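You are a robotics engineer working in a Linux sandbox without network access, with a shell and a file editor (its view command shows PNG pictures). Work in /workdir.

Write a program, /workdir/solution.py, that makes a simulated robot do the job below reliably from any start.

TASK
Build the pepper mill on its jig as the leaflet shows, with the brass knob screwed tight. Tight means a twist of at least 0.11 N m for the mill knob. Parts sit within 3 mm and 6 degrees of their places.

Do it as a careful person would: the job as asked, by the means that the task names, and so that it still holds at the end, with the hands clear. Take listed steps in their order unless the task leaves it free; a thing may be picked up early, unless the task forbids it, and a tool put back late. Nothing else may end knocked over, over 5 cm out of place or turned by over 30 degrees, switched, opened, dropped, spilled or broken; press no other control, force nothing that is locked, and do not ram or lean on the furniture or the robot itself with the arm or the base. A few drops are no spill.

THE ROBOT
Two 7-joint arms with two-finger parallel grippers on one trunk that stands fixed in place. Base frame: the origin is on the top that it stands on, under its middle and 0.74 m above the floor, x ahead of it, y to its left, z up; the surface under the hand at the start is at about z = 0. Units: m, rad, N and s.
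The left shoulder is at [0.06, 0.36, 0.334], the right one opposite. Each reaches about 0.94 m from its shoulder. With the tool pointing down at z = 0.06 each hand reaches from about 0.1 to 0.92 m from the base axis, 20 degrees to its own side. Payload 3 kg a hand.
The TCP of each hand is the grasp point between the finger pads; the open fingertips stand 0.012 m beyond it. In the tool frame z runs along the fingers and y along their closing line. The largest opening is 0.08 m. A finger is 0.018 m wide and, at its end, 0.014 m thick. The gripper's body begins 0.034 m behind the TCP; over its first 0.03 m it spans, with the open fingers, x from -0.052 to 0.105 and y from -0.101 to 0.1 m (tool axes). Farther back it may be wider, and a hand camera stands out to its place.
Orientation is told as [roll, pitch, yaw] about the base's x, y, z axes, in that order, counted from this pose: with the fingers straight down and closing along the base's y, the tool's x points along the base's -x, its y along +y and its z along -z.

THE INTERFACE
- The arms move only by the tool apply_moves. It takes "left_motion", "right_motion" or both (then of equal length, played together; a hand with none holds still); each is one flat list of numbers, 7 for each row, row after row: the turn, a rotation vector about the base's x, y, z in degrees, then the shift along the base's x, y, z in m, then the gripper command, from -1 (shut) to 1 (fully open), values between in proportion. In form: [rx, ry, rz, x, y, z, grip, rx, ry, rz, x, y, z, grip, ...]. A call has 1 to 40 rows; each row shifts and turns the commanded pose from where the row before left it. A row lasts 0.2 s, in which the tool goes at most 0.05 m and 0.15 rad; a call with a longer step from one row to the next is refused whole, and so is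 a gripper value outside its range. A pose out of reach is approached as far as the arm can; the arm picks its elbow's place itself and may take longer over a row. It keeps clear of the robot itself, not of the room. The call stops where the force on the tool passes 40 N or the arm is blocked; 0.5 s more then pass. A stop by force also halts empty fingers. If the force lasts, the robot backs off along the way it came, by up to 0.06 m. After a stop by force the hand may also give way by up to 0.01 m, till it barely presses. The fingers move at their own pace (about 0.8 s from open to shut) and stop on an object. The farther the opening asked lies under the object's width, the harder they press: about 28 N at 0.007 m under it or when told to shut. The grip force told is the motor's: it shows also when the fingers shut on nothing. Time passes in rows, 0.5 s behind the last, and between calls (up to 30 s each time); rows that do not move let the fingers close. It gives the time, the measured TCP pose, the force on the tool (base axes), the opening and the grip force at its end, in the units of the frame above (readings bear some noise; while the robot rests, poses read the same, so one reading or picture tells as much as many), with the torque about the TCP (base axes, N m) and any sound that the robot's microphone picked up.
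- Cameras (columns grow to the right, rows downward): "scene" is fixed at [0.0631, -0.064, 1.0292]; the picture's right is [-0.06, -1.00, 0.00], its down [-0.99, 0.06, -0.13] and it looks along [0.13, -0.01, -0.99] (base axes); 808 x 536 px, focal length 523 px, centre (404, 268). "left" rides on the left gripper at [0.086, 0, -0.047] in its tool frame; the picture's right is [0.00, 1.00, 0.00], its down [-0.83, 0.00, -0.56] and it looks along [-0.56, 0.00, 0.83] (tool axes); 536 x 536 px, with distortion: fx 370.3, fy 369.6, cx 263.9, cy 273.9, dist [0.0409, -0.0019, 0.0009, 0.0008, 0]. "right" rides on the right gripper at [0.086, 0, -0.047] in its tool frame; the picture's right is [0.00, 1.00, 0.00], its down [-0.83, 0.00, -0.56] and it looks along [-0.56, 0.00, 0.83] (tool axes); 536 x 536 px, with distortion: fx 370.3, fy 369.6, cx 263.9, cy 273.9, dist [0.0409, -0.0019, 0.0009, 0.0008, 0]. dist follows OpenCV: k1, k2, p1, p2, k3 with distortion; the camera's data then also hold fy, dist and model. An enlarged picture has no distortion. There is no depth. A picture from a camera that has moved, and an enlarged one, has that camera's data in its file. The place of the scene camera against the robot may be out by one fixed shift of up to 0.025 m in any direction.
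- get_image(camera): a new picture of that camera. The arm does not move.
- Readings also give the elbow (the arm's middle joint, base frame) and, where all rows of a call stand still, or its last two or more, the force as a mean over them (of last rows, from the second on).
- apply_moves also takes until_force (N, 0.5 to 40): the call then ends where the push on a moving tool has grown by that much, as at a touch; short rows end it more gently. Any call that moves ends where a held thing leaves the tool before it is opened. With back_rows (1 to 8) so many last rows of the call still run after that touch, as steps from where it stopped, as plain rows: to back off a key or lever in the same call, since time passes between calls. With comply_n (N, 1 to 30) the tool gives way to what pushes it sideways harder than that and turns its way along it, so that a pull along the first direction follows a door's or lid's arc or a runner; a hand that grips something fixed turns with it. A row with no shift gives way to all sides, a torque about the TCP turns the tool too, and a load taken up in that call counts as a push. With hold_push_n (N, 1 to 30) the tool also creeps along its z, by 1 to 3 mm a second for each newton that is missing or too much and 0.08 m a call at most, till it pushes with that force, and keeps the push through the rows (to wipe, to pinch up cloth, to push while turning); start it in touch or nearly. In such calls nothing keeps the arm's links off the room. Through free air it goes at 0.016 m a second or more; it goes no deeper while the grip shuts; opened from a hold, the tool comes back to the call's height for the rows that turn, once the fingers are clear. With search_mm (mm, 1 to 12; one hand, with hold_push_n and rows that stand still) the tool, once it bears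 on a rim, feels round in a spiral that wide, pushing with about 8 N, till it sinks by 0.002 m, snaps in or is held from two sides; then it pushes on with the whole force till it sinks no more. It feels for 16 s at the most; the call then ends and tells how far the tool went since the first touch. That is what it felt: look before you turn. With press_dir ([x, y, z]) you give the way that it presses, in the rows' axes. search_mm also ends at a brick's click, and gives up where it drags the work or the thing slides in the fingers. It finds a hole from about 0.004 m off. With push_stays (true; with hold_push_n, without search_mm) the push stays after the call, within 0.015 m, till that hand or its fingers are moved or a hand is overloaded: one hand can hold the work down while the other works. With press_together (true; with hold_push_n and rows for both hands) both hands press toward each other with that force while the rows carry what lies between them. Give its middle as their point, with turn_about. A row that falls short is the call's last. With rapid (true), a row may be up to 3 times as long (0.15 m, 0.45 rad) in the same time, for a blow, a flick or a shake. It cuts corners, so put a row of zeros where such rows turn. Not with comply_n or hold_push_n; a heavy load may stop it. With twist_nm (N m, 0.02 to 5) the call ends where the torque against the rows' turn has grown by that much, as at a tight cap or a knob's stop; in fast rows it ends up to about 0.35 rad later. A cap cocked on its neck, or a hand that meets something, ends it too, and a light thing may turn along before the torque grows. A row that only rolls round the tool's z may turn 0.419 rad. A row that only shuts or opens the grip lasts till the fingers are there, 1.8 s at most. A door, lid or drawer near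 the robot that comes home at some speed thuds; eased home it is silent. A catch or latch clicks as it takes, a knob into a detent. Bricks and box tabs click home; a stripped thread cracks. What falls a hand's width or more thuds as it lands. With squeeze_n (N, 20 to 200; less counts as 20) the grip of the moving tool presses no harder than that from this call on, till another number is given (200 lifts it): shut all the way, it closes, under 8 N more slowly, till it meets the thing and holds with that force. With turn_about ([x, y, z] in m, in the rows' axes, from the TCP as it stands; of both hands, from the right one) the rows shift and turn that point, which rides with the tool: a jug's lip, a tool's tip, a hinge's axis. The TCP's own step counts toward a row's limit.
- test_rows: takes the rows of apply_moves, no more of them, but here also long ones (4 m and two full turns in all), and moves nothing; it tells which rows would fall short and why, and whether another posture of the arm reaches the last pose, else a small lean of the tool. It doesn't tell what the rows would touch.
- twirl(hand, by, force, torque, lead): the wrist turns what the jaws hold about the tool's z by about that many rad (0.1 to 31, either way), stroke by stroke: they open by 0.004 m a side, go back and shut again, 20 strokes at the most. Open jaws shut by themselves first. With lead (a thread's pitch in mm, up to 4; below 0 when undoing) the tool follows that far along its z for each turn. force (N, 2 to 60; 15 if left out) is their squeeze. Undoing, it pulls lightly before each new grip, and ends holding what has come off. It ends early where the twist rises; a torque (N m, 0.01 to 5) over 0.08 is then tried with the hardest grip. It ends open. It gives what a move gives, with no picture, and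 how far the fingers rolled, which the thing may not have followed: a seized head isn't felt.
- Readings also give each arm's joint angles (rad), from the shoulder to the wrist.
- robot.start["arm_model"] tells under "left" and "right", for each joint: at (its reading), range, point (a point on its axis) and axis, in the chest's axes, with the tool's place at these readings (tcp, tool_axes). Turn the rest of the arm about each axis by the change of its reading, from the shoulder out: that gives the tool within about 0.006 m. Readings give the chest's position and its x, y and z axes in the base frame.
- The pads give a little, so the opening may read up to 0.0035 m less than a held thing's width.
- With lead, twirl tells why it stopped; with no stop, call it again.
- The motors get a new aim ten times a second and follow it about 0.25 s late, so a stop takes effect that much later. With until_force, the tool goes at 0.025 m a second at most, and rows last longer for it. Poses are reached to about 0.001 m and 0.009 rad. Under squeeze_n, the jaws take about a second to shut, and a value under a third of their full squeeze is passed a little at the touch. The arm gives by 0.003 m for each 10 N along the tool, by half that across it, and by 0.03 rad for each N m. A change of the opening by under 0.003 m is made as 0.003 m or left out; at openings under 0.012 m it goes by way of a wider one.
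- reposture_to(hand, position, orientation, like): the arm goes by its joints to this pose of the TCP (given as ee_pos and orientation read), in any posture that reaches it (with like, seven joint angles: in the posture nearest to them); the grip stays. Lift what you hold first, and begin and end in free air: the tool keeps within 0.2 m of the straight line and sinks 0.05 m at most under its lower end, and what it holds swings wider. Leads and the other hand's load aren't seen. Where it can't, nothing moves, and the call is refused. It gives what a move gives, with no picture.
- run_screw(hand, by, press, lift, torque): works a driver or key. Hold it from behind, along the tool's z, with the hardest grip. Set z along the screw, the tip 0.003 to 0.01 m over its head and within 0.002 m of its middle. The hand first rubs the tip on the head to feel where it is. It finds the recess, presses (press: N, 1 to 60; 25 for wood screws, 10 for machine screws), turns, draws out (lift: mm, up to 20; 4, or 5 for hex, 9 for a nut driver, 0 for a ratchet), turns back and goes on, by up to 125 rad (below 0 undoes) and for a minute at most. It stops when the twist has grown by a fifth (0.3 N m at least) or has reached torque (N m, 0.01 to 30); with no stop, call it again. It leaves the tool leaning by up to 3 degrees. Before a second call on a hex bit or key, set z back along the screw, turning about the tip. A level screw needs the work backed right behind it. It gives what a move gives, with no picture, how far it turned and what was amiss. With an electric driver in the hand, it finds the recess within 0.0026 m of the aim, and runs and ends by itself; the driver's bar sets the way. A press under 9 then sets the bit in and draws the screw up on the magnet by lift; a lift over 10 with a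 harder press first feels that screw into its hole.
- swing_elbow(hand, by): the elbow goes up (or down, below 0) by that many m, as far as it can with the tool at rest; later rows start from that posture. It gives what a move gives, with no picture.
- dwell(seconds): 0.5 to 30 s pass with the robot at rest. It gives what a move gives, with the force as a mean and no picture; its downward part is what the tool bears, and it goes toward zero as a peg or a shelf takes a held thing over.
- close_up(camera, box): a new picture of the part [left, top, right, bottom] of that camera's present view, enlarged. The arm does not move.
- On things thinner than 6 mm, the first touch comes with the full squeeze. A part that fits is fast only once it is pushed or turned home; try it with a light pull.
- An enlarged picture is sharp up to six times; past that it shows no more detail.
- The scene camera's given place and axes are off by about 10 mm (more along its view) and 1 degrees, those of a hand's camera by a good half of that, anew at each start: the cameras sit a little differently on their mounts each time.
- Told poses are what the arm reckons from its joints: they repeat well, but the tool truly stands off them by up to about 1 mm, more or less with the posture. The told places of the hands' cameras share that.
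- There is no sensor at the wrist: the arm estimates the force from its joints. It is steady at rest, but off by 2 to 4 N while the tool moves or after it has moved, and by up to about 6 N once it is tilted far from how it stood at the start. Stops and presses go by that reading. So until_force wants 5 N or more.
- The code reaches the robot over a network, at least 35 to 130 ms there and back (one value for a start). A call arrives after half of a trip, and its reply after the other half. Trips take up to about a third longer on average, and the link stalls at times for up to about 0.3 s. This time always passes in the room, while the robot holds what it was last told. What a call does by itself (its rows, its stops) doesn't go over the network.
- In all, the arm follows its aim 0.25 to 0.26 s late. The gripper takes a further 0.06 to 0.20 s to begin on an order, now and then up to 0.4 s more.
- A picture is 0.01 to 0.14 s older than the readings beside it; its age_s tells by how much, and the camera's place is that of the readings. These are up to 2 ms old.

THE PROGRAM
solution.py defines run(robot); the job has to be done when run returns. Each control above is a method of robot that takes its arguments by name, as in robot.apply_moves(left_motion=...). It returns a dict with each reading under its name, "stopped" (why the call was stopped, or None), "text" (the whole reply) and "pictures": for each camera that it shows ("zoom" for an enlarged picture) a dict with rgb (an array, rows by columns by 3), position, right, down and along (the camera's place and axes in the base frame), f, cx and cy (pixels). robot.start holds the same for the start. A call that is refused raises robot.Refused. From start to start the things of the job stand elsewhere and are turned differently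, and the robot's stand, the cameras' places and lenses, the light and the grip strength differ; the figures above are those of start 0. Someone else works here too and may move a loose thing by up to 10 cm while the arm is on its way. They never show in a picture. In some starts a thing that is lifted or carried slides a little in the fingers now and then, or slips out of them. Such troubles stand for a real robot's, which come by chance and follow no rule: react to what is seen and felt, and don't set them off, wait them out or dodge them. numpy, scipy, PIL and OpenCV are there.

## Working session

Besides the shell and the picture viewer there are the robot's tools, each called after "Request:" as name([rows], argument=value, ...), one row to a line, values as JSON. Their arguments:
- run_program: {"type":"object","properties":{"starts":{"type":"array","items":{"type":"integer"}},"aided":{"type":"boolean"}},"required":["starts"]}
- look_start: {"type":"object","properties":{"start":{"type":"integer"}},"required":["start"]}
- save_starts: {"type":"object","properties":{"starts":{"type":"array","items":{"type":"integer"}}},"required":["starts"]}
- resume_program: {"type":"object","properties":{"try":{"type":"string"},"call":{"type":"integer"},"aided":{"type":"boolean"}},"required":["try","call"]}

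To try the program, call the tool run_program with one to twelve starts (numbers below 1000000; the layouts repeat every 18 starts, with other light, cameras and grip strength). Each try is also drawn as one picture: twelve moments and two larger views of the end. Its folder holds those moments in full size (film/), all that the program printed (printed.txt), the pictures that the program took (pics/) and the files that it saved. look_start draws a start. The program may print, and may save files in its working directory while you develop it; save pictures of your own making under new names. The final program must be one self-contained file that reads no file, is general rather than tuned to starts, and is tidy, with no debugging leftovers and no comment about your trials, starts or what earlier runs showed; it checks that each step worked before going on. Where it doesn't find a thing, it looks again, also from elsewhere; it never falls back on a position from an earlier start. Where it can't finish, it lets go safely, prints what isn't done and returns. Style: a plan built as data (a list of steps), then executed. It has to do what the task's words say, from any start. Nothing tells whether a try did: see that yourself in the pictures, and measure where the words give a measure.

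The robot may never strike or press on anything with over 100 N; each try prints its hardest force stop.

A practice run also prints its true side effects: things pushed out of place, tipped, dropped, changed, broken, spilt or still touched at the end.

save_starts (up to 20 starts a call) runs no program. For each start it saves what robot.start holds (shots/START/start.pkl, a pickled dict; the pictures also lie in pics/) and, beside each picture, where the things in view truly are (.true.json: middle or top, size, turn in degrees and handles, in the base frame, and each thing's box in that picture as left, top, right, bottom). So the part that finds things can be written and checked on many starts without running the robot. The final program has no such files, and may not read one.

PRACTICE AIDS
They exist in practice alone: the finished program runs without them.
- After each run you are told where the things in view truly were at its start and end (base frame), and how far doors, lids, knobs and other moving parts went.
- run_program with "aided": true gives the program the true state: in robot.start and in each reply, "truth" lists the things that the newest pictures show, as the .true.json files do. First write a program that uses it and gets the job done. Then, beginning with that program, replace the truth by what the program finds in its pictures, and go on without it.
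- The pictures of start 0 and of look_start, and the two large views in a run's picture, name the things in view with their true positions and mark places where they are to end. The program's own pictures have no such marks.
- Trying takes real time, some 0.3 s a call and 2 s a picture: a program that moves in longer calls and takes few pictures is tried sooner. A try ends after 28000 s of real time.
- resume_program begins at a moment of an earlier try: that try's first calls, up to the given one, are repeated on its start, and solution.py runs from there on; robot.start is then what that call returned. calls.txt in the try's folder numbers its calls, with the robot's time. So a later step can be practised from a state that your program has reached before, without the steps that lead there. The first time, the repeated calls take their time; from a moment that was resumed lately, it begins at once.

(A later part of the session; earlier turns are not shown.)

```bash
cd /workdir && cat src/40_kin.py src/42_find.py src/45_route.py
```

```text
# ------------------------------------------------- the robot and its room

# Balls that cover the right arm: link, place from the shoulder with all joints
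# at zero, radius. The left arm is its mirror image.
ARM_BALLS = np.array([
    (0, 0.0, 0.0, -0.27, 0.08), (0, -0.07, 0.0, -0.27, 0.09), (0, 0.0, 0.0, -0.17, 0.065),
    (1, 0.0, 0.0, -0.08, 0.075), (1, 0.0, 0.06, 0.0, 0.07), (1, 0.0, -0.06, 0.0, 0.07),
    (2, 0.0, 0.0, 0.1, 0.07), (3, 0.0, 0.0, 0.19, 0.062), (3, 0.02, 0.0, 0.26, 0.065),
    (3, 0.0825, 0.05, 0.316, 0.06), (3, 0.0825, -0.05, 0.316, 0.06),
    (4, 0.03, 0.0, 0.38, 0.068), (5, 0.0, 0.0, 0.45, 0.06), (5, 0.0, 0.025, 0.52, 0.058),
    (5, 0.0, 0.075, 0.575, 0.045), (5, 0.0, 0.088, 0.635, 0.048), (5, 0.0, 0.08, 0.7, 0.062),
    (6, 0.0, 0.0, 0.7, 0.064), (6, -0.045, 0.0, 0.7, 0.056), (6, -0.088, 0.0, 0.652, 0.052),
    (6, -0.088, 0.0, 0.725, 0.05)])
TRUNK_BALLS, FOREARM_FROM = slice(0, 7), 14

# Balls that cover the wrist, the camera and the gripper's body, in tool axes.
WRIST_BALLS = [(0.0, 0.0, -0.14, 0.052)] + [(0.0, side * y, z, r) for side in (-1, 1) for y, z, r in
                                            ((0.06, -0.145, 0.03), (0.085, -0.105, 0.02))]
CAMERA_BALLS = [(0.093, 0.0, -0.068, 0.025), (0.065, 0.0, -0.086, 0.008), (0.045, 0.0, -0.094, 0.008)]
PALM_BALLS = ([(0.0, y, -0.08, 0.026) for y in np.linspace(-0.08, 0.08, 7)]
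              + [(x, y, -0.047, 0.011) for x in (-0.01, 0.01) for y in np.linspace(-0.093, 0.093, 13)]
              + [(-0.044, y, z, 0.009) for y in (-0.011, 0.011) for z in (-0.056, -0.079)])
HAND_BALLS = np.array(WRIST_BALLS + CAMERA_BALLS + PALM_BALLS)

OPEN = 0.08
ARM_GUARD, HAND_GUARD = 0.018, 0.031  # how far the robot keeps its links and its hands from itself
POLE = [(-0.01, 0.0, 0.035, 1.1), (0.0, 0.0, 0.06, 0.115), (0.04, 0.0, 0.045, 0.115)]
LEAFLET_HALF_WIDTH, LEAFLET_HEIGHT, LEAFLET_RUN, LEAFLET_DEPTH = 0.21, 0.265, 0.135, 0.2


def finger_balls(gap):
    """Balls that cover the fingers at an opening, in tool axes."""
    return np.array([(x, side * (gap / 2 + y), z, r) for side in (-1, 1) for x, y, z, r in
                     ((-0.004, 0.007, 0.005, 0.0095), (0.004, 0.007, 0.005, 0.0095),
                      (0.0, 0.012, -0.012, 0.011), (0.0, 0.02, -0.028, 0.012))])


@dataclass
class Room:
    """What a moving arm has to keep clear of."""
    posts: list            # x, y, radius and top of upright cylinders
    blocks: list           # pose, half lengths and top of boxes on the table
    leaflet: Pose          # the middle of its front edge, with x to its back
    wall: float            # the x of the wall behind the table
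    other_arm: np.ndarray  # balls
    floor: float = 0.0     # the height that all but the fingers stay above
    slack: float = 0.0     # how much of the usual margin is given up in a tight place

    def distance(self, points):
        posts = np.array(self.posts)
        across = norm(points[..., None, :2] - posts[:, :2]) - posts[:, 2]
        nearest = np.minimum(self.outside(across, points[..., 2:] - posts[:, 3]).min(-1), self.wall - points[..., 0])
        for pose, half, top in self.blocks:
            beside = np.abs(pose.into(points)[..., :2]) - half
            across = self.outside(beside[..., 0], beside[..., 1])
            nearest = np.minimum(nearest, self.outside(across, points[..., 2] - top))
        x, y, z = np.moveaxis(self.leaflet.into(points), -1, 0)
        front = (z * LEAFLET_RUN - x * LEAFLET_HEIGHT) / np.hypot(LEAFLET_RUN, LEAFLET_HEIGHT)
        section = np.maximum(np.maximum(front, x - LEAFLET_DEPTH), z - LEAFLET_HEIGHT)
        return np.minimum(nearest, self.outside(section, np.abs(y) - LEAFLET_HALF_WIDTH) - 0.006)

    @staticmethod
    def outside(a, b):
        return np.hypot(np.maximum(a, 0), np.maximum(b, 0)) + np.minimum(np.maximum(a, b), 0)


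class Chain:
    """Kinematics of one arm; q holds one posture in each row."""

    def __init__(self, model, chest):
        self.low, self.high = np.array(model["range"]).T + [[0.01], [-0.01]]
        self.points = chest.out(np.array(model["point"]))
        self.axes = unit(np.array(model["axis"]) @ chest.R.T)
        self.tool = chest @ Pose(np.array(model["tcp"]), np.array(model["tool_axes"]).T)
        links = self.links(-np.array([model["at"]]))
        p, R = self.tcp(links)
        self.points, self.axes = (v[0] for v in self.joints(links))
        self.tool = Pose(p[0], nearest_rotation(R[0]))
        self.shoulder = self.points[0]
        self.handedness = np.sign(self.axes[0, 2])

    def links(self, q):
        """How each link is turned and shifted from where it is at zero."""
        R, p = np.tile(np.eye(3), (len(q), 8, 1, 1)), np.zeros((len(q), 8, 3))
        for j, (point, axis) in enumerate(zip(self.points, self.axes)):
            k = np.cross(np.eye(3), axis)
            angle = q[:, j, None, None]
            R[:, j + 1] = R[:, j] @ (np.eye(3) + np.sin(angle) * k + (1 - np.cos(angle)) * (k @ k))
            p[:, j + 1] = p[:, j] + (R[:, j] - R[:, j + 1]) @ point
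        return R, p

    def joints(self, links):
        R, p = links[0][:, :7], links[1][:, :7]
        return np.einsum("njab,jb->nja", R, self.points) + p, np.einsum("njab,jb->nja", R, self.axes)

    def tcp(self, links):
        return links[0][:, 7] @ self.tool.p + links[1][:, 7], links[0][:, 7] @ self.tool.R

    def pose(self, q):
        p, R = self.tcp(self.links(q[None]))
        return Pose(p[0], R[0])

    def balls(self, q, carried):
        """Centres and radii of the arm's balls, then of those in tool axes."""
        links = self.links(q)
        link = ARM_BALLS[:, 0].astype(int)
        at_zero = ARM_BALLS[:, 1:4] * [1, self.handedness, 1] + self.shoulder
        arm = np.einsum("nsab,sb->nsa", links[0][:, link], at_zero)
        p, R = self.tcp(links)
        hand = carried[:, :3] @ np.swapaxes(R, 1, 2) + p[:, None]
        return np.hstack([arm + links[1][:, link], hand]), np.r_[ARM_BALLS[:, 4], carried[:, 3]]

    def jacobian(self, links):
        points, axes = self.joints(links)
        return np.swapaxes(np.dstack([np.cross(axes, self.tcp(links)[0][:, None] - points), axes]), 1, 2)

    def step(self, q, p, R, centring=0.0):
        """The smallest change of the joints toward a pose, and what was missing before it."""
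        links = self.links(q)
        at, axes = self.tcp(links)
        error, jacobian = np.hstack([p - at, turn_between(axes, R)]), self.jacobian(links)
        place = (2 * q - self.low - self.high) / (self.high - self.low)
        drift = -centring * place ** 5
        free = np.ones_like(q)
        for _ in range(2):
            j = jacobian * free[:, None]
            rest = error[..., None] - j @ drift[..., None]
            solved = np.linalg.solve(j @ np.swapaxes(j, 1, 2) + 1e-4 * np.eye(6), rest)
            change = (np.swapaxes(j, 1, 2) @ solved)[..., 0] + drift * free
            free = free * ~((np.abs(place) > 0.999) & (change * place > 0))
        change *= np.minimum(1, 0.35 / np.maximum(np.abs(change).max(1, keepdims=True), 1e-9))
        return np.clip(q + change, self.low, self.high), norm(error[:, :3]) + 0.1 * norm(error[:, 3:])

    def postures(self, p, R):
        """Postures that reach the poses, and for each the index of its pose."""
        sign = self.handedness
        seeds = np.array([(sign * swing, bend, -sign * 1.15 * swing, 2.3, sign * wrist, 1.0, 0.0)
                          for swing, bend, wrist in ((0, 0.2, 0), (1, 0.7, 0.8), (-1, 0.7, -0.8),
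                                                     (1.3, -0.9, -1.5), (-1.3, -0.9, 1.5))])
        index = np.repeat(np.arange(len(p)), 2 * len(seeds))
        q = np.tile(np.repeat(seeds, 2, axis=0), (len(p), 1))
        p, R = p[index], R[index]
        q[:, 0] += sign * heading(p - self.shoulder)
        roll = turn_between(self.tcp(self.links(q))[1], R)
        q[:, 6] = np.einsum("na,na->n", roll, self.joints(self.links(q))[1][:, 6])
        q[1::2, 6] -= np.sign(q[1::2, 6]) * 2 * np.pi
        usable = (q[:, 6] > self.low[6] - 1) & (q[:, 6] < self.high[6] + 1)
        q, p, R, index = np.clip(q, self.low, self.high)[usable], p[usable], R[usable], index[usable]
        for centring in [0.15] * 24 + [0.0] * 5:
            q, missing = self.step(q, p, R, centring)
        return q[missing < 5e-4], index[missing < 5e-4]

    def strain(self, q):
        """Grows as a posture nears the joints' ends or a singularity, stretches out or drops its elbow."""
        room, links = np.minimum(q - self.low, self.high - q), self.links(q)
        elbow, jacobian = self.joints(links)[0][:, 3], self.jacobian(links)
        agility = np.sqrt(np.abs(np.linalg.det(jacobian @ np.swapaxes(jacobian, 1, 2))))
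        return ((np.maximum(1 - room / [0.4, 0.4, 0.4, 0.2, 0.4, 0.3, 0.4], 0) ** 2).sum(1)
                + 3 * np.maximum(1 - agility / 0.04, 0) ** 2
                + 2 * np.maximum(1.1 - q[:, 3], 0) + 4 * np.maximum(0.56 - elbow[:, 2], 0))

    def clearance(self, q, room, carried):
        """The least room around the arm and what it carries, less a margin for the arm."""
        centres, radii = self.balls(q, np.vstack([HAND_BALLS, carried]))
        arm, fixed = len(ARM_BALLS), len(ARM_BALLS) + len(HAND_BALLS)
        gaps = room.distance(centres) - radii + room.slack
        gaps[:, :fixed] = np.minimum(gaps[:, :fixed], centres[:, :fixed, 2] - radii[:fixed] - room.floor)
        gaps[:, :arm + len(WRIST_BALLS)] -= 0.008
        least = gaps[:, TRUNK_BALLS.stop:].min(1)
        guarded = radii + np.where(np.arange(len(radii)) < arm, ARM_GUARD, HAND_GUARD) - room.slack
        for balls, reach, first in ((centres[:, TRUNK_BALLS], radii[TRUNK_BALLS], FOREARM_FROM),
                                    (room.other_arm[None, :, :3], room.other_arm[:, 3], TRUNK_BALLS.stop)):
            near = centres[:, first:]
            squares = ((near ** 2).sum(2)[..., None] + (balls ** 2).sum(2)[:, None]
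                       - 2 * near @ np.swapaxes(balls, 1, 2))
            apart = np.sqrt(np.maximum(squares, 0)) - reach - guarded[first:, None]
            least = np.minimum(least, apart.min((1, 2)))
        return least

    def follow(self, q, legs, room, carried):
        """Simulates straight legs (p, R) from each posture.

        Gives the last postures, the least clearance (negative where a leg is
        out of reach) and the greatest strain on the way.
        """
        least, strain = np.full(len(q), np.inf), self.strain(q)
        for p, R in legs:
            p0, R0 = self.tcp(self.links(q))
            shift, rotvec = p - p0, turn_between(R0, R)
            count = int(max(norm(shift).max() / 0.025, norm(rotvec).max() / 0.15)) + 1
            for share in np.arange(1, count + 1) / count:
                before = q
                for _ in range(3):
                    q, missing = self.step(q, p0 + share * shift, turn(share * rotvec) @ R0)
                lost = (missing > 0.001) | (np.abs(q - before).max(1) > 0.45)
                least = np.minimum(least, np.where(lost, -1.0, self.clearance(q, room, carried)))
                strain = np.maximum(strain, self.strain(q))
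        return q, least, strain


# ---------------------------------------------------------- finding things

BALL = 1.15 * unit(np.array([v for v in itertools.product((-1, 0, 1), repeat=3) if any(v)], float))


def leaflet_corners(pose, margin=0.0):
    section = [(-margin, 0), (LEAFLET_DEPTH + margin, 0), (LEAFLET_RUN - margin, LEAFLET_HEIGHT + margin)]
    return pose.out(np.array([(x, side * (LEAFLET_HALF_WIDTH + margin), z)
                              for x, z in section for side in (-1, 1)]))


def leaflet_contrast(views, places):
    """For places (x, y, yaw): how much brighter than its surroundings the sheet's rim would be."""
    across = np.linspace(-0.95, 0.95, 20) * LEAFLET_HALF_WIDTH
    slope = unit(np.array([LEAFLET_RUN, 0, LEAFLET_HEIGHT]))
    rim = [((0, y, 0), slope) for y in across]
    rim += [(s * slope + (0, side * LEAFLET_HALF_WIDTH, 0), (0, -side, 0))
            for side in (-1, 1) for s in np.linspace(0.01, 0.12, 7)]
    points, inward = np.swapaxes(np.array(rim), 0, 1)
    axes, origins = np.swapaxes(about_z(places[:, 2]), 1, 2), at_height(places, 0)[:, None]
    total, count = 0, 0
    for view in views:
        red = cv2.GaussianBlur(np.log(view.rgb[..., 0].astype(np.float32) + 10), (0, 0), 1.5)
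        inner, outer = (view.project((points + step * inward) @ axes + origins) for step in (0.014, -0.014))
        shown = view.shows(inner) & view.shows(outer)
        total += (np.clip((sample(red, inner) - sample(red, outer)) / 0.5, -1, 1) * shown).sum(1)
        count += shown.sum(1)
    return total / np.maximum(count, 20)


def find_leaflet(views):
    best, span = np.array([0.5, 0.0, 0.0]), np.array([0.18, 0.36, 0.45])
    for steps in ((12, 20, 7), (5, 5, 5)):
        places = best + span * lattice(steps)
        contrast = leaflet_contrast(views, places)
        best, span = places[contrast > contrast.max() - 0.02].mean(0), 1.5 * span / steps
    return Pose(at_height(best, 0), about_z(best[2])), contrast.max()


@dataclass
class Top:
    """A level rectangle on which things may lie."""
    middle: Pose
    half: np.ndarray


class Sight:
    """A view of a top: where it is not hidden by known solids, and where it looks odd."""

    def __init__(self, view, top, solids, smoothing):
        self.view, self.level = view, top.middle.p[2]
        grid = np.dstack(np.meshgrid(*(np.arange(n, dtype=float) for n in view.size)))
        self.open = (np.abs(top.middle.into(view.on_level(grid, self.level))[..., :2]) < top.half).all(-1)
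        for points in solids:
            if view.camera.into(points)[..., 2].max() > 0.01:
                self.open &= ~view.cover(points)
        logs = np.log(cv2.GaussianBlur(view.rgb.astype(np.float32), (0, 0), 0.9) + 10)
        tint = logs - logs.mean(2, keepdims=True)
        usual = np.median(tint[self.open], axis=0) if self.open.any() else 0
        bare = self.open & (norm(tint - usual) < 0.08)
        for _ in range(2):
            sums = np.dstack([logs, np.ones(bare.shape)]).astype(np.float32) * bare[..., None]
            sums = cv2.GaussianBlur(sums, (0, 0), smoothing) + 0.003 * sums.mean((0, 1)) + 1e-9
            self.colour = logs - sums[..., :3] / sums[..., 3:]
            light = self.colour.mean(2)
            odd = np.hypot(norm(self.colour - light[..., None]) / 0.07, light / 0.3) > 1
            bare = self.open & (cv2.dilate(odd.astype(np.uint8), np.ones((7, 7))) == 0)
        odd = cv2.morphologyEx((odd & self.open).astype(np.uint8), cv2.MORPH_CLOSE, np.ones((3, 3)))
        self.contours = cv2.findContours(odd, cv2.RETR_EXTERNAL, cv2.CHAIN_APPROX_NONE)[0]
        self.odd = cv2.drawContours(odd, self.contours, -1, 1, cv2.FILLED) > 0

    def blobs(self):
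        """The odd patches that are larger than crumbs: large ones first, those that are cut off last."""
        inner = cv2.erode(np.pad(self.open[1:-1, 1:-1], 1).astype(np.uint8), np.ones((3, 3)))
< truncated lines 275-280 >
...scale, cv2.contourArea(contour) / scale ** 2
            if 0.009 < length < 0.23 and area > 0.005 ** 2:
                cut = inner[contour[:, 0, 1], contour[:, 0, 0]].mean() < 0.7
                blobs.append(Blob(self.view, np.array(middle), length, heading(max(runs, key=norm)), area, cut))
        return sorted(blobs, key=lambda blob: (blob.cut, -blob.area))

    def has_stray(self, point, reach):
        """Whether anything thicker than a finger stands near a point."""
        width = int(0.014 * self.view.scale(point)) + 1
        rows, columns = np.nonzero(cv2.erode(self.odd.astype(np.uint8), np.ones((width, width))))
        return (norm(self.view.on_level(np.c_[columns, rows].astype(float), 0.0) - at_height(point, 0)) < reach).any()

    def likeness(self, thing, pose):
        """How well a thing at a pose would account for an odd patch, by outline and colour, if it shows whole."""
        cover = self.view.cover(thing.hull(pose))
        rim = 2 * int(0.004 * self.view.scale(pose.p)) + 1
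        near = cv2.dilate(cover.astype(np.uint8), np.ones((rim, rim))) > 0
        inside = cover & self.odd
        if not inside.any():
            return 0.0
        overlap = inside.sum() / max((cover & self.open | near & self.odd).sum(), 0.6 * cover.sum())
        colour = np.median(self.colour[inside] @ np.array([[1, 0, -1], [1 / 3] * 3]).T, axis=0)
        cut_off = 1 - self.view.shows(self.view.project(thing.hull(pose))).mean()
        return overlap - 3 * cut_off - np.abs(colour - np.clip(colour, *np.transpose(thing.colour))) @ [1.5, 0.7]


@dataclass
class Blob:
    view: View
    pixel: np.ndarray
    length: float
    yaw: float
    area: float
    cut: bool

    def point(self, height):
        return self.view.on_level(self.pixel, height)


def poses_for(blob, thing, tilt, level):
    """Guesses at how a thing at a tilt lies in a blob, each with how far it may be off."""
    lying, slack = abs(np.sin(tilt)) > 0.1, 0.02 if thing is HOLDER else 0.005  # the shaft is in the holder's blob
    for yaw in blob.yaw + np.arange(0, 12, 6 if thing is SHAFT else 1) * np.pi / 6 if lying else thing.spins:
        guess = thing.resting(tilt, yaw).raised(level)
        guess = guess.shifted(at_height(blob.point(thing.middle(guess)[2]), 0))
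        sides = cv2.minAreaRect(blob.view.project(thing.hull(guess)).astype(np.float32))[1]
        yield guess, slack + abs(blob.length - max(sides) / blob.view.scale(guess.p)) / 2


def identify(sight, blob, things, fallen, depth=0.0):
    """The thing that accounts best for a blob: its score from 0 to 2, the thing and its pose.

    The outline alone is enough for the shaft, which mirrors the table, and for what lies on the jig's wood.
    """
    best = 0.0, None, None
    for thing in sorted(things, key=lambda thing: abs(thing.size - blob.length)):
        if best[0] > 1.5 or blob.length < (1.0 if blob.cut else 1.4) * thing.radius:
            continue
        for tilt in np.radians((0, *thing.rests) if thing in fallen else (0,)):
            for guess, slack in poses_for(blob, thing, tilt, sight.level):
                lying = is_lying(guess)
                free = freedom((slack, slack, depth), (0, 0, 0.3 if lying else 0.15 * thing.keyed))
                pose, support = locate(sight.view, thing, guess, free, keep=1 if lying or thing.keyed else 3)
                if support > max(best[0] - 1, 0.2):
                    faint = thing is SHAFT or sight.level > 0
                    likeness = max(sight.likeness(thing, pose), support * faint)
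                    best = max(best, (support + likeness, thing, pose), key=lambda found: found[0])
    return best


# ------------------------------------------------------------------ routes

HOVER, TOP_HEIGHT, STAND_BACK, LEAST_ROOM = 0.065, 0.44, 0.055, 0.003

# Bends of the four inner joints that take a change of posture round an obstacle, the least first.
DETOURS = sorted(np.pad(np.vstack([size * lattice((1, 1, 1, 1)) for size in (0.3, 0.7)]), ((0, 0), (0, 3))), key=norm)


def subdivided(corners, step):
    return np.vstack([np.linspace(start, end, int(np.abs(end - start).max() / step) + 2)[1:]
                      for start, end in zip(corners, corners[1:])])


def plan_travel(chain, start, end, room):
    """Postures a short step apart that lead through free air from one posture to another."""
    fingers = finger_balls(OPEN)
    first, last = chain.clearance(np.array([start, end]), room, fingers)
    for detour in DETOURS if last > 0 else ():
        bends = np.clip(np.linspace(start, end, 4)[1:3] + detour, chain.low, chain.high)
        corners = [start, *bends, end] if detour.any() else [start, end]
        if chain.clearance(subdivided(corners, 0.08), room, fingers).min() > 0.7 * min(0.05, first, last) - 0.002:
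            return subdivided(corners, 0.9)
    raise Trouble("there is no free way to change the posture")


class Ways:
    """Candidate ways for one arm; each of its arrays has a row for every way."""

    def __init__(self, **arrays):
        self.__dict__.update(arrays)

    def __len__(self):
        return len(self.price)

    def __getitem__(self, rows):
        return Ways(**{name: array[rows] for name, array in vars(self).items()})

    def priced(self, extra):
        ways = self[:]
        ways.price = self.price + extra
        return ways

    def resemble(self, grip):
        """Which of the ways take hold much as at a pose."""
        return (norm(self.point - grip.p) < 0.025) & ((tool_axes(self.yaw, self.lean) * grip.R).sum((1, 2)) > 2.92)

    def fanned(self, name, options):
        """Every way once with each of the options."""
        ways = self[np.repeat(np.arange(len(self)), len(options))]
        setattr(ways, name, np.array(options)[np.tile(np.arange(len(options)), len(self))])
        return ways

    def driven(self, chain, legs, room, carried, keep=40):
        """The best of the ways that can go on along the legs."""
        ways = self[:]
        ways.q, least, strain = chain.follow(self.q, legs, room, carried)
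        ways.strain, ways.least = np.maximum(self.strain, strain), np.minimum(self.least, least)
        order = np.argsort(ways.cost)
        ways = ways[order[ways.least[order] > LEAST_ROOM]]
        if not len(ways):
            raise Trouble("there is no free way")
        distinct = np.unique(np.c_[ways.q / 4, ways.yaw, ways.lean, ways.end_lean].round(1),
                             axis=0, return_index=True)[1]
        return ways[np.sort(distinct)[:keep]]

    @property
    def cost(self):
        return self.price + self.strain + 2 * np.maximum(1 - self.least / 0.02, 0) ** 2


@dataclass
class Route:
    """The posture that an arm starts from, high over the table, and the poses that it takes a part through."""
    cost: float
    top: np.ndarray
    via: Pose
    hover: Pose
    grip: Pose
    out: Pose
    aside: Pose
    over: Pose
    end: Pose

    @property
    def poses(self):
        return self.via, self.hover, self.grip, self.hover, self.via, self.out, self.aside, self.over, self.end


def stood_back(points, yaw):
    """Where the TCP has to be for its camera to see a point past the held part."""
    return points + STAND_BACK * about_z(yaw)[..., 0]


def lowest_grip(lean):
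    """The height of the TCP at which the hand just clears the table."""
    body = HAND_BALLS[:, 3] - HAND_BALLS[:, :3] @ tool_axes(0.0, lean)[2] + LEAST_ROOM + 0.001
    return max(0.0133 * np.cos(lean) + 0.009 * abs(np.sin(lean)), body.max())


def grip_yaws(part, pose):
    """The headings of the hand at which its fingers meet a part squarely."""
    if is_lying(pose):
        return heading(pose.axis) + np.arange(0, 4, 2 if part is SHAFT else 1) * QUARTER
    return pose.yaw + np.arange(4) * QUARTER if part is SHAFT else np.arange(24) * np.pi / 12


def grip_opening(part, pose):
    radius = part.radius if part is SHAFT else norm((part.hull(pose) - part.middle(pose))[:, :2]).max()
    return min(OPEN, 2 * radius + 0.014)


def ways_to_mill(part, pose, jig):
    """The ways to bring an upright part to the mill.

    The shaft's tip must stay clear of the hand, so a part is let go where the
    hand can't follow it any further, and slides down the rest of the way.
    """
    rank, lean, lift, yaw = np.array([(rank, *grip, yaw) for rank, grip in enumerate(part.grips)
                                      for yaw in grip_yaws(part, pose)]).T
    turns = jig.yaw - pose.yaw + np.arange(4) * QUARTER if part.keyed else np.arange(12) * np.pi / 6
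    height = np.maximum(part.seat + lift, TIP_HEIGHT - np.where(lean > 0, 0.09, 0.03))
    return Ways(price=1.5 * rank, point=pose.out(lift[:, None] * UP), yaw=yaw, lean=lean, end_lean=lean, lift=lift,
                end=at_height(np.tile(jig.p, (len(lift), 1)), height), turns=np.tile(turns, (len(lift), 1)))


def ways_to_spot(part, pose, spot, outward, tight):
    """The ways to set a part down on a spot.

    A fallen part is turned so near to upright that it settles that way. One
    that stands on its head is laid on its side. Else it is only moved, and left
    pointing outward from the arm, from where it is easiest to stand up. In a
    tight place it may be taken askew, and is only moved.
    """
    hull, rows, yaws = part.hull(pose), [], grip_yaws(part, pose)
    leans = np.radians([-45, -27, -20, -10, 0, 10, 20, 33, 45, 54, 63, 70, 80])
    grasps = itertools.product(yaws[::2] if pose.tilt > 3 else yaws, [0.0], leans[1:-3], leans)
    if tight:
        skews = np.radians([-26, -13, 0, 13, 26] if is_lying(pose) else [0, 7.5])
        grasps = [(yaw + skew, skew, lean, lean) for yaw, skew, lean in itertools.product(yaws, skews, leans[1:-3])]
    for yaw, skew, lean, end_lean in grasps:
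        axes = tool_axes(yaw, lean)
        rotation = tool_axes(yaw, end_lean) @ axes.T
        tilt = np.arccos(np.clip((rotation @ pose.axis)[2], -1, 1))
        if is_upright(pose):
            along, price = part.grips[0][1], abs(lean) if end_lean == lean else None
        elif tilt < part.safe_tilt:
            along, price = part.hold, 5 * tilt
        elif pose.tilt > 2.2 and abs(tilt - QUARTER) < 0.33:
            along, price = part.height / 2, 5 * abs(tilt - QUARTER)
        else:
            along, price = part.height / 2, 8 + abs(lean) if end_lean == lean else None
        if price is None:
            continue
        point = pose.out(along * UP)
        if is_upright(pose) and lean > 0.9:
            point = point - 0.006 * at_height(axes[:, 2], 0)
        near = np.abs((hull - point) @ axes[:, 0]) < 0.035
        point = point + axes[:, 2] * min(0.031 + ((hull - point) @ axes[:, 2])[near].min(initial=0), 0)
        point[2] = max(point[2], part.ground(pose) + lowest_grip(lean))
        lift = -((hull - point) @ rotation[2]).min()
        if lift > lowest_grip(end_lean) - 0.004:
            rows.append((price + 3 * abs(skew), yaw, lean, end_lean, max(lift, lowest_grip(end_lean)), *point))
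    rows = np.array(rows).reshape(-1, 8)
    price, yaw, lean, end_lean, lift = rows[:, :5].T
    turns = np.where((lean == end_lean)[:, None] & is_lying(pose),
                     outward - heading(pose.axis) + np.linspace(-1, 1, 12), np.arange(12) * np.pi / 6)
    return Ways(price=price, point=rows[:, 5:], yaw=yaw, lean=lean, end_lean=end_lean, lift=lift,
                end=at_height(np.tile(spot, (len(rows), 1)), lift), turns=turns)


def plan_route(chain, ways, opening, room, goal_room, carry_height):
    """Picks the best way to take a thing and to bring it to its goal.

    The ways tell the grasp (point, yaw, lean), the goal (end, end_lean), how
    high the TCP is over the thing's bottom (lift) and the turns that it may
    make on the way. The arm comes down to a point (via), goes on to hover over
    or behind the grasp, and leaves as it came. From a tight place it goes on
    straight ahead (out) before it turns toward the goal.
    """
    fingers = finger_balls(opening)
    q, index = chain.postures(ways.point, tool_axes(ways.yaw, ways.lean))
    ways = ways[index]
    ways.q, ways.strain, ways.least = q, np.zeros(len(q)), np.ones(len(q))
    if not len(q):
        raise Trouble("it is out of reach")
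    ways = ways.driven(chain, [(ways.point, tool_axes(ways.yaw, ways.lean))], room, fingers, keep=80)

    ways = ways.fanned("slant", [0.0, 1.0])
    ways.price = ways.price + 0.3 * ways.slant
    ways.hover = -HOVER * tool_axes(ways.yaw, ways.slant * ways.lean)[:, :, 2]
    ways = ways.driven(chain, [(ways.point + ways.hover, tool_axes(ways.yaw, ways.lean))], room, fingers)

    outward = at_height(ways.point[0] - chain.shoulder, 0)
    onward = at_height(ways.end[0] - ways.point[0], 0)
    vias = [0 * UP, unit(outward) * np.clip(0.38 - norm(outward), -0.1, 0.25), unit(onward) * min(0.15, norm(onward))]
    if room.slack:
        vias += itertools.product((0.0, 0.08, 0.16), np.linspace(-0.16, 0.16, 5), [0.0])
    ways = ways.fanned("via", vias)
    ways.price = ways.price + norm(ways.via)
    ways.via = at_height(ways.point + ways.hover + ways.via, carry_height + ways.lift)
    load = np.vstack([fingers, [0, 0, 0, opening / 2]])
    ways = ways.driven(chain, [(ways.via, tool_axes(ways.yaw, ways.lean))], room, load)
    ways = ways.driven(chain, [(at_height(ways.via, TOP_HEIGHT), tool_axes(ways.yaw, ways.lean))],
                       room, fingers, keep=32)
    ways.top_q, hover = ways.q, ways.point + ways.hover
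    legs = [(point, tool_axes(ways.yaw, ways.lean)) for point in (ways.via, hover, ways.point, hover, ways.via)]
    ways = ways.driven(chain, legs, room, fingers, keep=24)

    ways = ways.fanned("out", [(0.2, -1, 0), (0.32, -1, 0)] if room.slack else [(-1, -1, 0)])
    ways.out = np.maximum(ways.via, ways.out)
    ways = ways.driven(chain, [(ways.out, tool_axes(ways.yaw, ways.lean))], room, load, keep=24)
    ways = ways.fanned("end_yaw", np.arange(12))
    ways.end_yaw = ways.yaw + ways.turns[np.arange(len(ways)), ways.end_yaw % ways.turns.shape[1]]
    ways = ways[np.arange(len(ways)) % 12 < ways.turns.shape[1]]
    twist = np.abs(wrap(ways.end_yaw - ways.yaw))
    ways = ways.priced(0.1 * twist)[twist < 2.8]
    over = at_height(ways.end, carry_height + ways.lift)
    axes = tool_axes(ways.end_yaw, ways.end_lean)
    ways = ways.driven(chain, [(stood_back(over, ways.end_yaw), axes)], goal_room, load, keep=24)
    axes = tool_axes(ways.end_yaw, ways.end_lean)
    legs = [(at_height(ways.end, carry_height + ways.lift), axes), (ways.end, axes),
            (at_height(ways.end, TOP_HEIGHT), axes)]
    way = ways.driven(chain, legs, goal_room, fingers)[0]
    over = at_height(way.end, carry_height + way.lift)
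    taking = [Pose(p, tool_axes(way.yaw, way.lean)) for p in (way.via, way.point + way.hover, way.point, way.out)]
    bringing = [Pose(p, tool_axes(way.end_yaw, way.end_lean)) for p in (stood_back(over, way.end_yaw), over, way.end)]
    return Route(way.cost, way.top_q, *taking, *bringing)
```

```bash
cd /workdir && cat src/50_arm.py src/55_bench.py
```

```text
# ----------------------------------------------------------------- the arm


# Poses of the left hand for resting and for looking over the table: place, yaw, lean.
REST = (0.33, 0.55, 0.55), 0.5, 0.0
OVERVIEW = (0.34, 0.25, 0.52), 0.0, 0.44
LOOKOUTS = (((0.45, 0.42, 0.46), 0.4, 0.5), ((0.3, 0.08, 0.46), -0.5, 0.5),
            ((0.25, 0.15, 0.44), -0.3, 0.15), ((0.27, 0.56, 0.44), 0.3, 0.15))


class Dropped(Trouble):
    """The held part has left the fingers."""


class Arm:
    """One arm with its gripper and its camera."""

    def __init__(self, robot, side, bench):
        start = robot.start
        self.robot, self.bench, self.side, self.outward = robot, bench, side, 1 if side == "left" else -1
        chest = Pose(np.array(start["chest position"]), nearest_rotation(np.array(start["chest axes"]).T))
        self.chain = Chain(start["arm_model"][side], chest)
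        self.read(start)
        self.lens = start["pictures"][side]
        self.mount = self.told_mount = self.pose.inverse() @ camera_pose(self.lens)
        self.opening, self.trail = OPEN, []
        self.holding = self.held = None  # a part, and its pose in the tool
        self.origin = None               # where the hand hovered, and where that part stood
        self.jig = None                  # the jig's pose as this arm reckons it
        self.rest = self.postures_at(*REST, mirrored=True)[0]

    @property
    def other(self):
        return next(arm for arm in self.bench.arms if arm is not self)

    def read(self, reply):
        axes = Rotation.from_euler("xyz", reply[f"{self.side}_orientation"]).as_matrix()
        self.pose = Pose(np.array(reply[f"{self.side}_ee_pos"]), axes @ FINGERS_DOWN)
        self.q = np.array(reply[f"{self.side}_joint angles"])
        self.gap = reply[f"{self.side}_finger_gap"]
        self.force = np.array(reply[f"{self.side}_wrist_force"])
        return reply

    def motion(self, rows):
        grip = 2 * self.opening / OPEN - 1
        return {f"{self.side}_motion": [float(v) for row in rows for v in (*np.degrees(row[:3]), *row[3:], grip)]}

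    def play(self, rows, **options):
        """Plays rows of turn and shift; tells whether they ran to their end."""
        for first in range(0, len(rows), 40):
            reply = self.read(self.robot.apply_moves(**self.motion(rows[first:first + 40]), **options))
            if self.holding and ("left the tool" in (reply["stopped"] or "") or self.gap < 0.003):
                part, self.holding = self.holding, None
                raise Dropped(f"the {part.name} slipped out of the fingers")
            if "blocked" in (reply["stopped"] or ""):
                raise Trouble(f"the {self.side} arm was blocked")
            if reply["stopped"]:
                return False
        return True

    def rows_to(self, goal, pace):
        step = self.pose.step_to(goal)
        count = int(max(norm(step[3:]) / pace, norm(step[:3]) / min(0.14, 10 * pace))) + 1
        return [step / count] * count + [np.zeros(6)]

    def is_at(self, goal):
        return norm(goal.p - self.pose.p) < 0.003 and norm(turn_between(self.pose.R, goal.R)) < 0.03

    def move(self, goal, pace=0.04):
        """Goes straight to a pose through free air."""
        for _ in range(2):
            if not self.play(self.rows_to(goal, pace)):
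                raise Trouble(f"the {self.side} arm was stopped on its way")
            if self.is_at(goal):
                return
        raise Trouble(f"the {self.side} arm fell short")

    def feel(self, goal, pace=0.004, force=7):
        """Goes slowly toward a pose; tells whether it got there without a touch."""
        return self.play(self.rows_to(goal, pace), until_force=force)

    def approach(self, goal):
        """Feels its way to a pose at which it should touch nothing."""
        for _ in range(2):
            self.feel(goal)
            if self.is_at(goal):
                return
        raise Trouble(f"the {self.side} hand met something on its way down")

    def set_opening(self, opening):
        self.opening = opening
        self.play([np.zeros(6)] * 2)

    def travel(self, goal):
        """Goes by its joints to a posture, high over all that stands on the table."""
        if norm(self.chain.pose(goal).p - self.pose.p) < 0.01 and np.abs(goal - self.q).max() < 0.15:
            return
        room = replace(self.bench.room(self), other_arm=self.other.balls(self.other.q),
                       floor=min(LEAFLET_HEIGHT + 0.03, self.pose.p[2] - 0.06))
        for q in plan_travel(self.chain, self.q, goal, room):
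            pose = self.chain.pose(q)
            angles = Rotation.from_matrix(pose.R @ FINGERS_DOWN).as_euler("xyz")
            reply = self.robot.reposture_to(hand=self.side, position=pose.p.tolist(),
                                            orientation=angles.tolist(), like=q.tolist())
            if self.read(reply)["stopped"]:
                raise Trouble(f"the {self.side} arm was stopped while changing its posture")

    def postures_at(self, point, yaw, lean, mirrored=False):
        """The postures for a pose, the easiest first; a mirrored pose is told as for the left hand."""
        if mirrored:
            point, yaw = np.multiply(point, [1, self.outward, 1]), yaw * self.outward
        q, _ = self.chain.postures(np.array([point]), tool_axes(yaw, lean)[None])
        if not len(q):
            raise Trouble(f"a place is out of the {self.side} arm's reach")
        return q[np.argsort(self.chain.strain(q) + 0.1 * np.abs(q[:, 2]))]

    def station(self, point, yaw, lean, mirrored=False):
        """Goes by its joints to a pose high over the table."""
        q = self.postures_at(point, yaw, lean, mirrored)
        self.travel(q[np.argmax(self.chain.clearance(q, self.bench.room(self), finger_balls(OPEN)) > 0.01)])

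    def park(self):
        self.travel(self.rest)

    def rise(self):
        """Goes straight up as far as it can, forgets its trail and opens its fingers."""
        if self.pose.p[2] < TOP_HEIGHT - 0.02:
            self.play(self.rows_to(Pose(at_height(self.pose.p, TOP_HEIGHT), self.pose.R), 0.04))
        self.trail = []
        if self.opening < OPEN:
            self.set_opening(OPEN)

    def let_go(self):
        self.holding = None
        self.set_opening(min(OPEN, self.gap + 0.018))

    def set_down(self, goal):
        """Lowers the held part till it touches, lets go of it and draws back."""
        self.advance(goal.raised(0.025), pace=0.03)
        self.feel(goal.raised(-0.001), pace=0.003)
        self.let_go()
        self.retreat(len(self.trail) - 1, pace=0.02)

    def presenting(self, place):
        """The tool's pose at which the held part stands upright at a place."""
        pose = self.pose @ self.held
        twist = wrap(place.yaw - pose.yaw, QUARTER) if self.holding.keyed else 0.0
        axes = about_z(twist) @ righting(pose.axis) @ self.pose.R
        return Pose(place.p - axes @ self.held.p, axes)

    def advance(self, goal, pace=0.04):
        """Moves on, and remembers the way back."""
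        self.trail.append(self.pose)
        self.move(goal, pace)

    def retreat(self, depth=0, pace=0.04):
        """Goes back along its trail till so many of its poses are left."""
        while len(self.trail) > depth:
            self.move(self.trail[-1], pace)
            self.trail.pop()

    def clearance(self, goals, room):
        legs = [(goal.p[None], goal.R[None]) for goal in goals]
        return self.chain.follow(self.q[None], legs, room, finger_balls(self.opening))[1][0]

    def can_reach(self, goals):
        """Whether the robot itself would follow straight legs through some poses."""
        rows = [start.step_to(end) for start, end in zip((self.pose, *goals), goals)]
        return "every row is in reach" in self.robot.test_rows(**self.motion(rows))["text"]

    def fingers(self):
        return [(FINGER, self.pose @ Pose(np.array([0, side * (self.gap / 2 + 0.007), -0.049]), about_z(QUARTER)))
                for side in (-1, 1)]

    def solids(self):
        """Points around each piece of the arm that can show in a picture."""
        near = np.vstack([PALM_BALLS, finger_balls(self.gap) * [1, 1, 1, 1.5]])
        centres, radii = self.chain.balls(self.q[None], near)
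        return list(centres[0][:, None] + BALL * radii[:, None, None])

    def balls(self, q):
        centres, radii = self.chain.balls(q[None], np.vstack([HAND_BALLS, finger_balls(OPEN)]))
        return np.c_[centres[0], radii]

    def look(self, point=None, reach=0.0):
        """The camera's whole view, or an enlarged one of what is near a point."""
        height, width = self.lens["rgb"].shape[:2]
        box = [0, 0, width, height]
        if point is not None:
            x, y, depth = (self.pose @ self.mount).into(point)
            half = np.clip(self.lens["f"] * reach / max(depth, 0.02), height / 12, height / 2)
            middle = [self.lens["cx"], self.lens["cy"]] + self.lens["f"] * np.array([x, y]) / max(depth, 0.02)
            middle = np.clip(middle, half, [width - half, height - half])
            box = [int(round(v)) for v in (*(middle - half), *(middle + half))]
        picture = self.robot.close_up(camera=self.side, box=box)["pictures"]["zoom"]
        return View(picture, camera_pose(picture) @ self.told_mount.inverse(), self.mount)


# --------------------------------------------------------------- the table

SURE = 1.05  # the score from which a thing counts as identified

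# The jig stands in the middle of the table, whose far edge is at a wall.
HALF_TABLE, NEAREST_JIG = np.array([0.4, 0.6]), Pose(np.array([0.29, 0.0, 0.0]))


class Bench:
    """What is known of the things on the table."""

    def __init__(self, robot):
        self.arms = [Arm(robot, side, self) for side in ("left", "right")]
        self.leaflet = Pose(np.array([1.0, 0.0, 0.0]))
        self.places = {}     # the poses of the jig, the holder and the loose parts
        self.scores = {}     # how well each was seen
        self.built = []      # the parts that sit in the mill
        self.fallen = set()  # the parts that may have tipped over
        feet = [at_height(arm.chain.shoulder, 0) for arm in self.arms]
        self.posts = POLE + [(*foot[:2], 0.075, 0.06) for foot in feet]
        self.blocks = [(Pose(foot - [0.06, 0, 0]), np.array([0.075, 0.1]), 0.015) for foot in feet]

    @property
    def table(self):
        return Top(Pose(at_height(self.places.get(JIG, NEAREST_JIG).p, 0)), HALF_TABLE - 0.012)

    @property
    def board(self):
        return Top(self.places[JIG].raised(BOARD_HEIGHT), np.full(2, 0.056))

    def missing(self, things):
        return [thing for thing in things if thing not in self.places and thing not in self.built]

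    def seat(self, part, jig=None):
        jig = jig or self.places[JIG]
        return Pose(at_height(jig.p, part.seat), jig.R)

    def mill(self, jig=None):
        return [(part, self.seat(part, jig)) for part in self.built]

    def things(self, but=None):
        return [(thing, pose) for thing, pose in self.places.items() if thing is not but] + self.mill()

    def room(self, arm, but=None, mill=True):
        posts, blocks = list(self.posts), list(self.blocks)
        for thing, pose in self.things(but):
            if thing in (JIG, HOLDER):
                top, half = thing.shape.outside[1]
                blocks.append((pose, half * np.array([1, thing.shape.stretch]), top))
            elif thing in self.built and not mill:
                continue
            elif abs(pose.axis[2]) > 0.9:
                posts.append((*thing.middle(pose)[:2], thing.radius, thing.hull(pose)[:, 2].max()))
            else:
                points = pose.out(np.linspace(0.1, 0.9, 2 + int(thing.height / 0.015))[:, None] * thing.height * UP)
                posts += [(x, y, thing.radius, z + thing.radius) for x, y, z in points]
        if mill and JIG in self.places:
            posts.append((*self.places[JIG].p[:2], 0.019, BOSS_HEIGHT))
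        if SHAFT in self.missing(PARTS) and HOLDER in self.places:
            posts.append((*self.places[HOLDER].p[:2], 0.03, TIP_HEIGHT))
        wall = self.table.middle.p[0] + HALF_TABLE[0] - 0.002
        return Room(posts, blocks, self.leaflet, wall, arm.other.balls(arm.other.rest))

    def sight(self, view, top, smoothing):
        """A view with everything masked that is known to be there, or may be in its seat."""
        solids = [solid for arm in self.arms for solid in arm.solids()]
        things = self.things(but=JIG if top.middle.p[2] else None)
        if JIG in self.places:
            things += [(BOSS, self.places[JIG]), *((part, self.seat(part)) for part in PARTS[len(self.built):][:1])]
        solids += [np.vstack([(x, y, z) + BALL * (r, r, 0) for z in (0, high)]) for x, y, r, high in self.posts]
        solids += [pose.out((lattice((1, 1, 1)) + UP) * (*half, high / 2)) for pose, half, high in self.blocks]
        solids += [(thing.hull(pose)[:, None] + 0.003 * BALL).reshape(-1, 3) for thing, pose in things]
        return Sight(view, top, solids + [leaflet_corners(self.leaflet, 0.012)], smoothing)

    def scan(self, arm, view, top, things, depth=0.0):
        """Enlarges the odd patches of a view, one by one, till the things are found."""
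        if SHAFT in self.missing(things):
            self.find_shaft_in_holder(arm)
        tried = []
        while self.missing(things):
            fresh = [blob for blob in self.sight(view, top, smoothing=16).blobs()
                     if all(norm(blob.pixel - old.pixel) > 3 for old in tried)]
            if not fresh or len(tried) > 25:
                return
            blob = fresh[0]
            tried.append(blob)
            wanted = self.missing(things)
            if blob.length < min(thing.radius for thing in wanted):
                continue
            sight = self.sight(arm.look(blob.point(0.015), 0.6 * blob.length + 0.012), top, smoothing=60)
            rivals = [thing for thing in things if thing in wanted or self.scores.get(thing, 2) < 1.4]
            score, thing, pose = identify(sight, blob, rivals, self.fallen, depth)
            if score < SURE and not blob.cut and blob.length > 0.013 and set(wanted) - self.fallen:
                score, thing, pose = max((score, thing, pose), identify(sight, blob, wanted, wanted, depth),
                                         key=lambda found: found[0])
            if score > (self.scores[thing] if thing in self.places else SURE) and not self.is_in_fixture(thing, pose):
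                self.places[thing], self.scores[thing] = pose, score

    def is_in_fixture(self, thing, pose):
        return thing in PARTS and is_upright(pose) and any(
            norm((pose.p - self.places[fixture].p)[:2]) < 0.025 for fixture in (JIG, HOLDER))

    def find_shaft_in_holder(self, arm):
        guess = self.places[HOLDER].raised(HOLDER.shape.bore[0, 0])
        sway = freedom((0.002, 0.002, 0), (0.04, 0.04, 0))
        if locate(arm.look(SHAFT.middle(guess), 0.08), ROD, guess, sway, self.things(), pivot=guess.p)[1] > 0.3:
            self.places[SHAFT], self.scores[SHAFT] = guess, 2

    def free_spots(self, arm, count=3):
        """Places well inside the table's edges that have much room around them and are handy for an arm."""
        spots = [0.34, self.places[JIG].p[1], 0.0] + lattice((9, 23, 1))[1::3] * [0.18, HALF_TABLE[1] - 0.14, 0]
        room = self.room(arm)
        space = np.minimum(room.distance(spots), room.distance(spots + 0.14 * UP) - 0.05)
        awkward = np.abs(norm(spots - at_height(arm.chain.shoulder, 0)) - 0.37)
        merit, found = np.minimum(space, 0.12) - 0.4 * awkward - 0.03 * norm(spots - self.places[JIG].p), []
        for _ in range(count):
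            found.append(spots[merit.argmax()])
            merit[norm(spots - found[-1]) < 0.1] = -1
        return found
```

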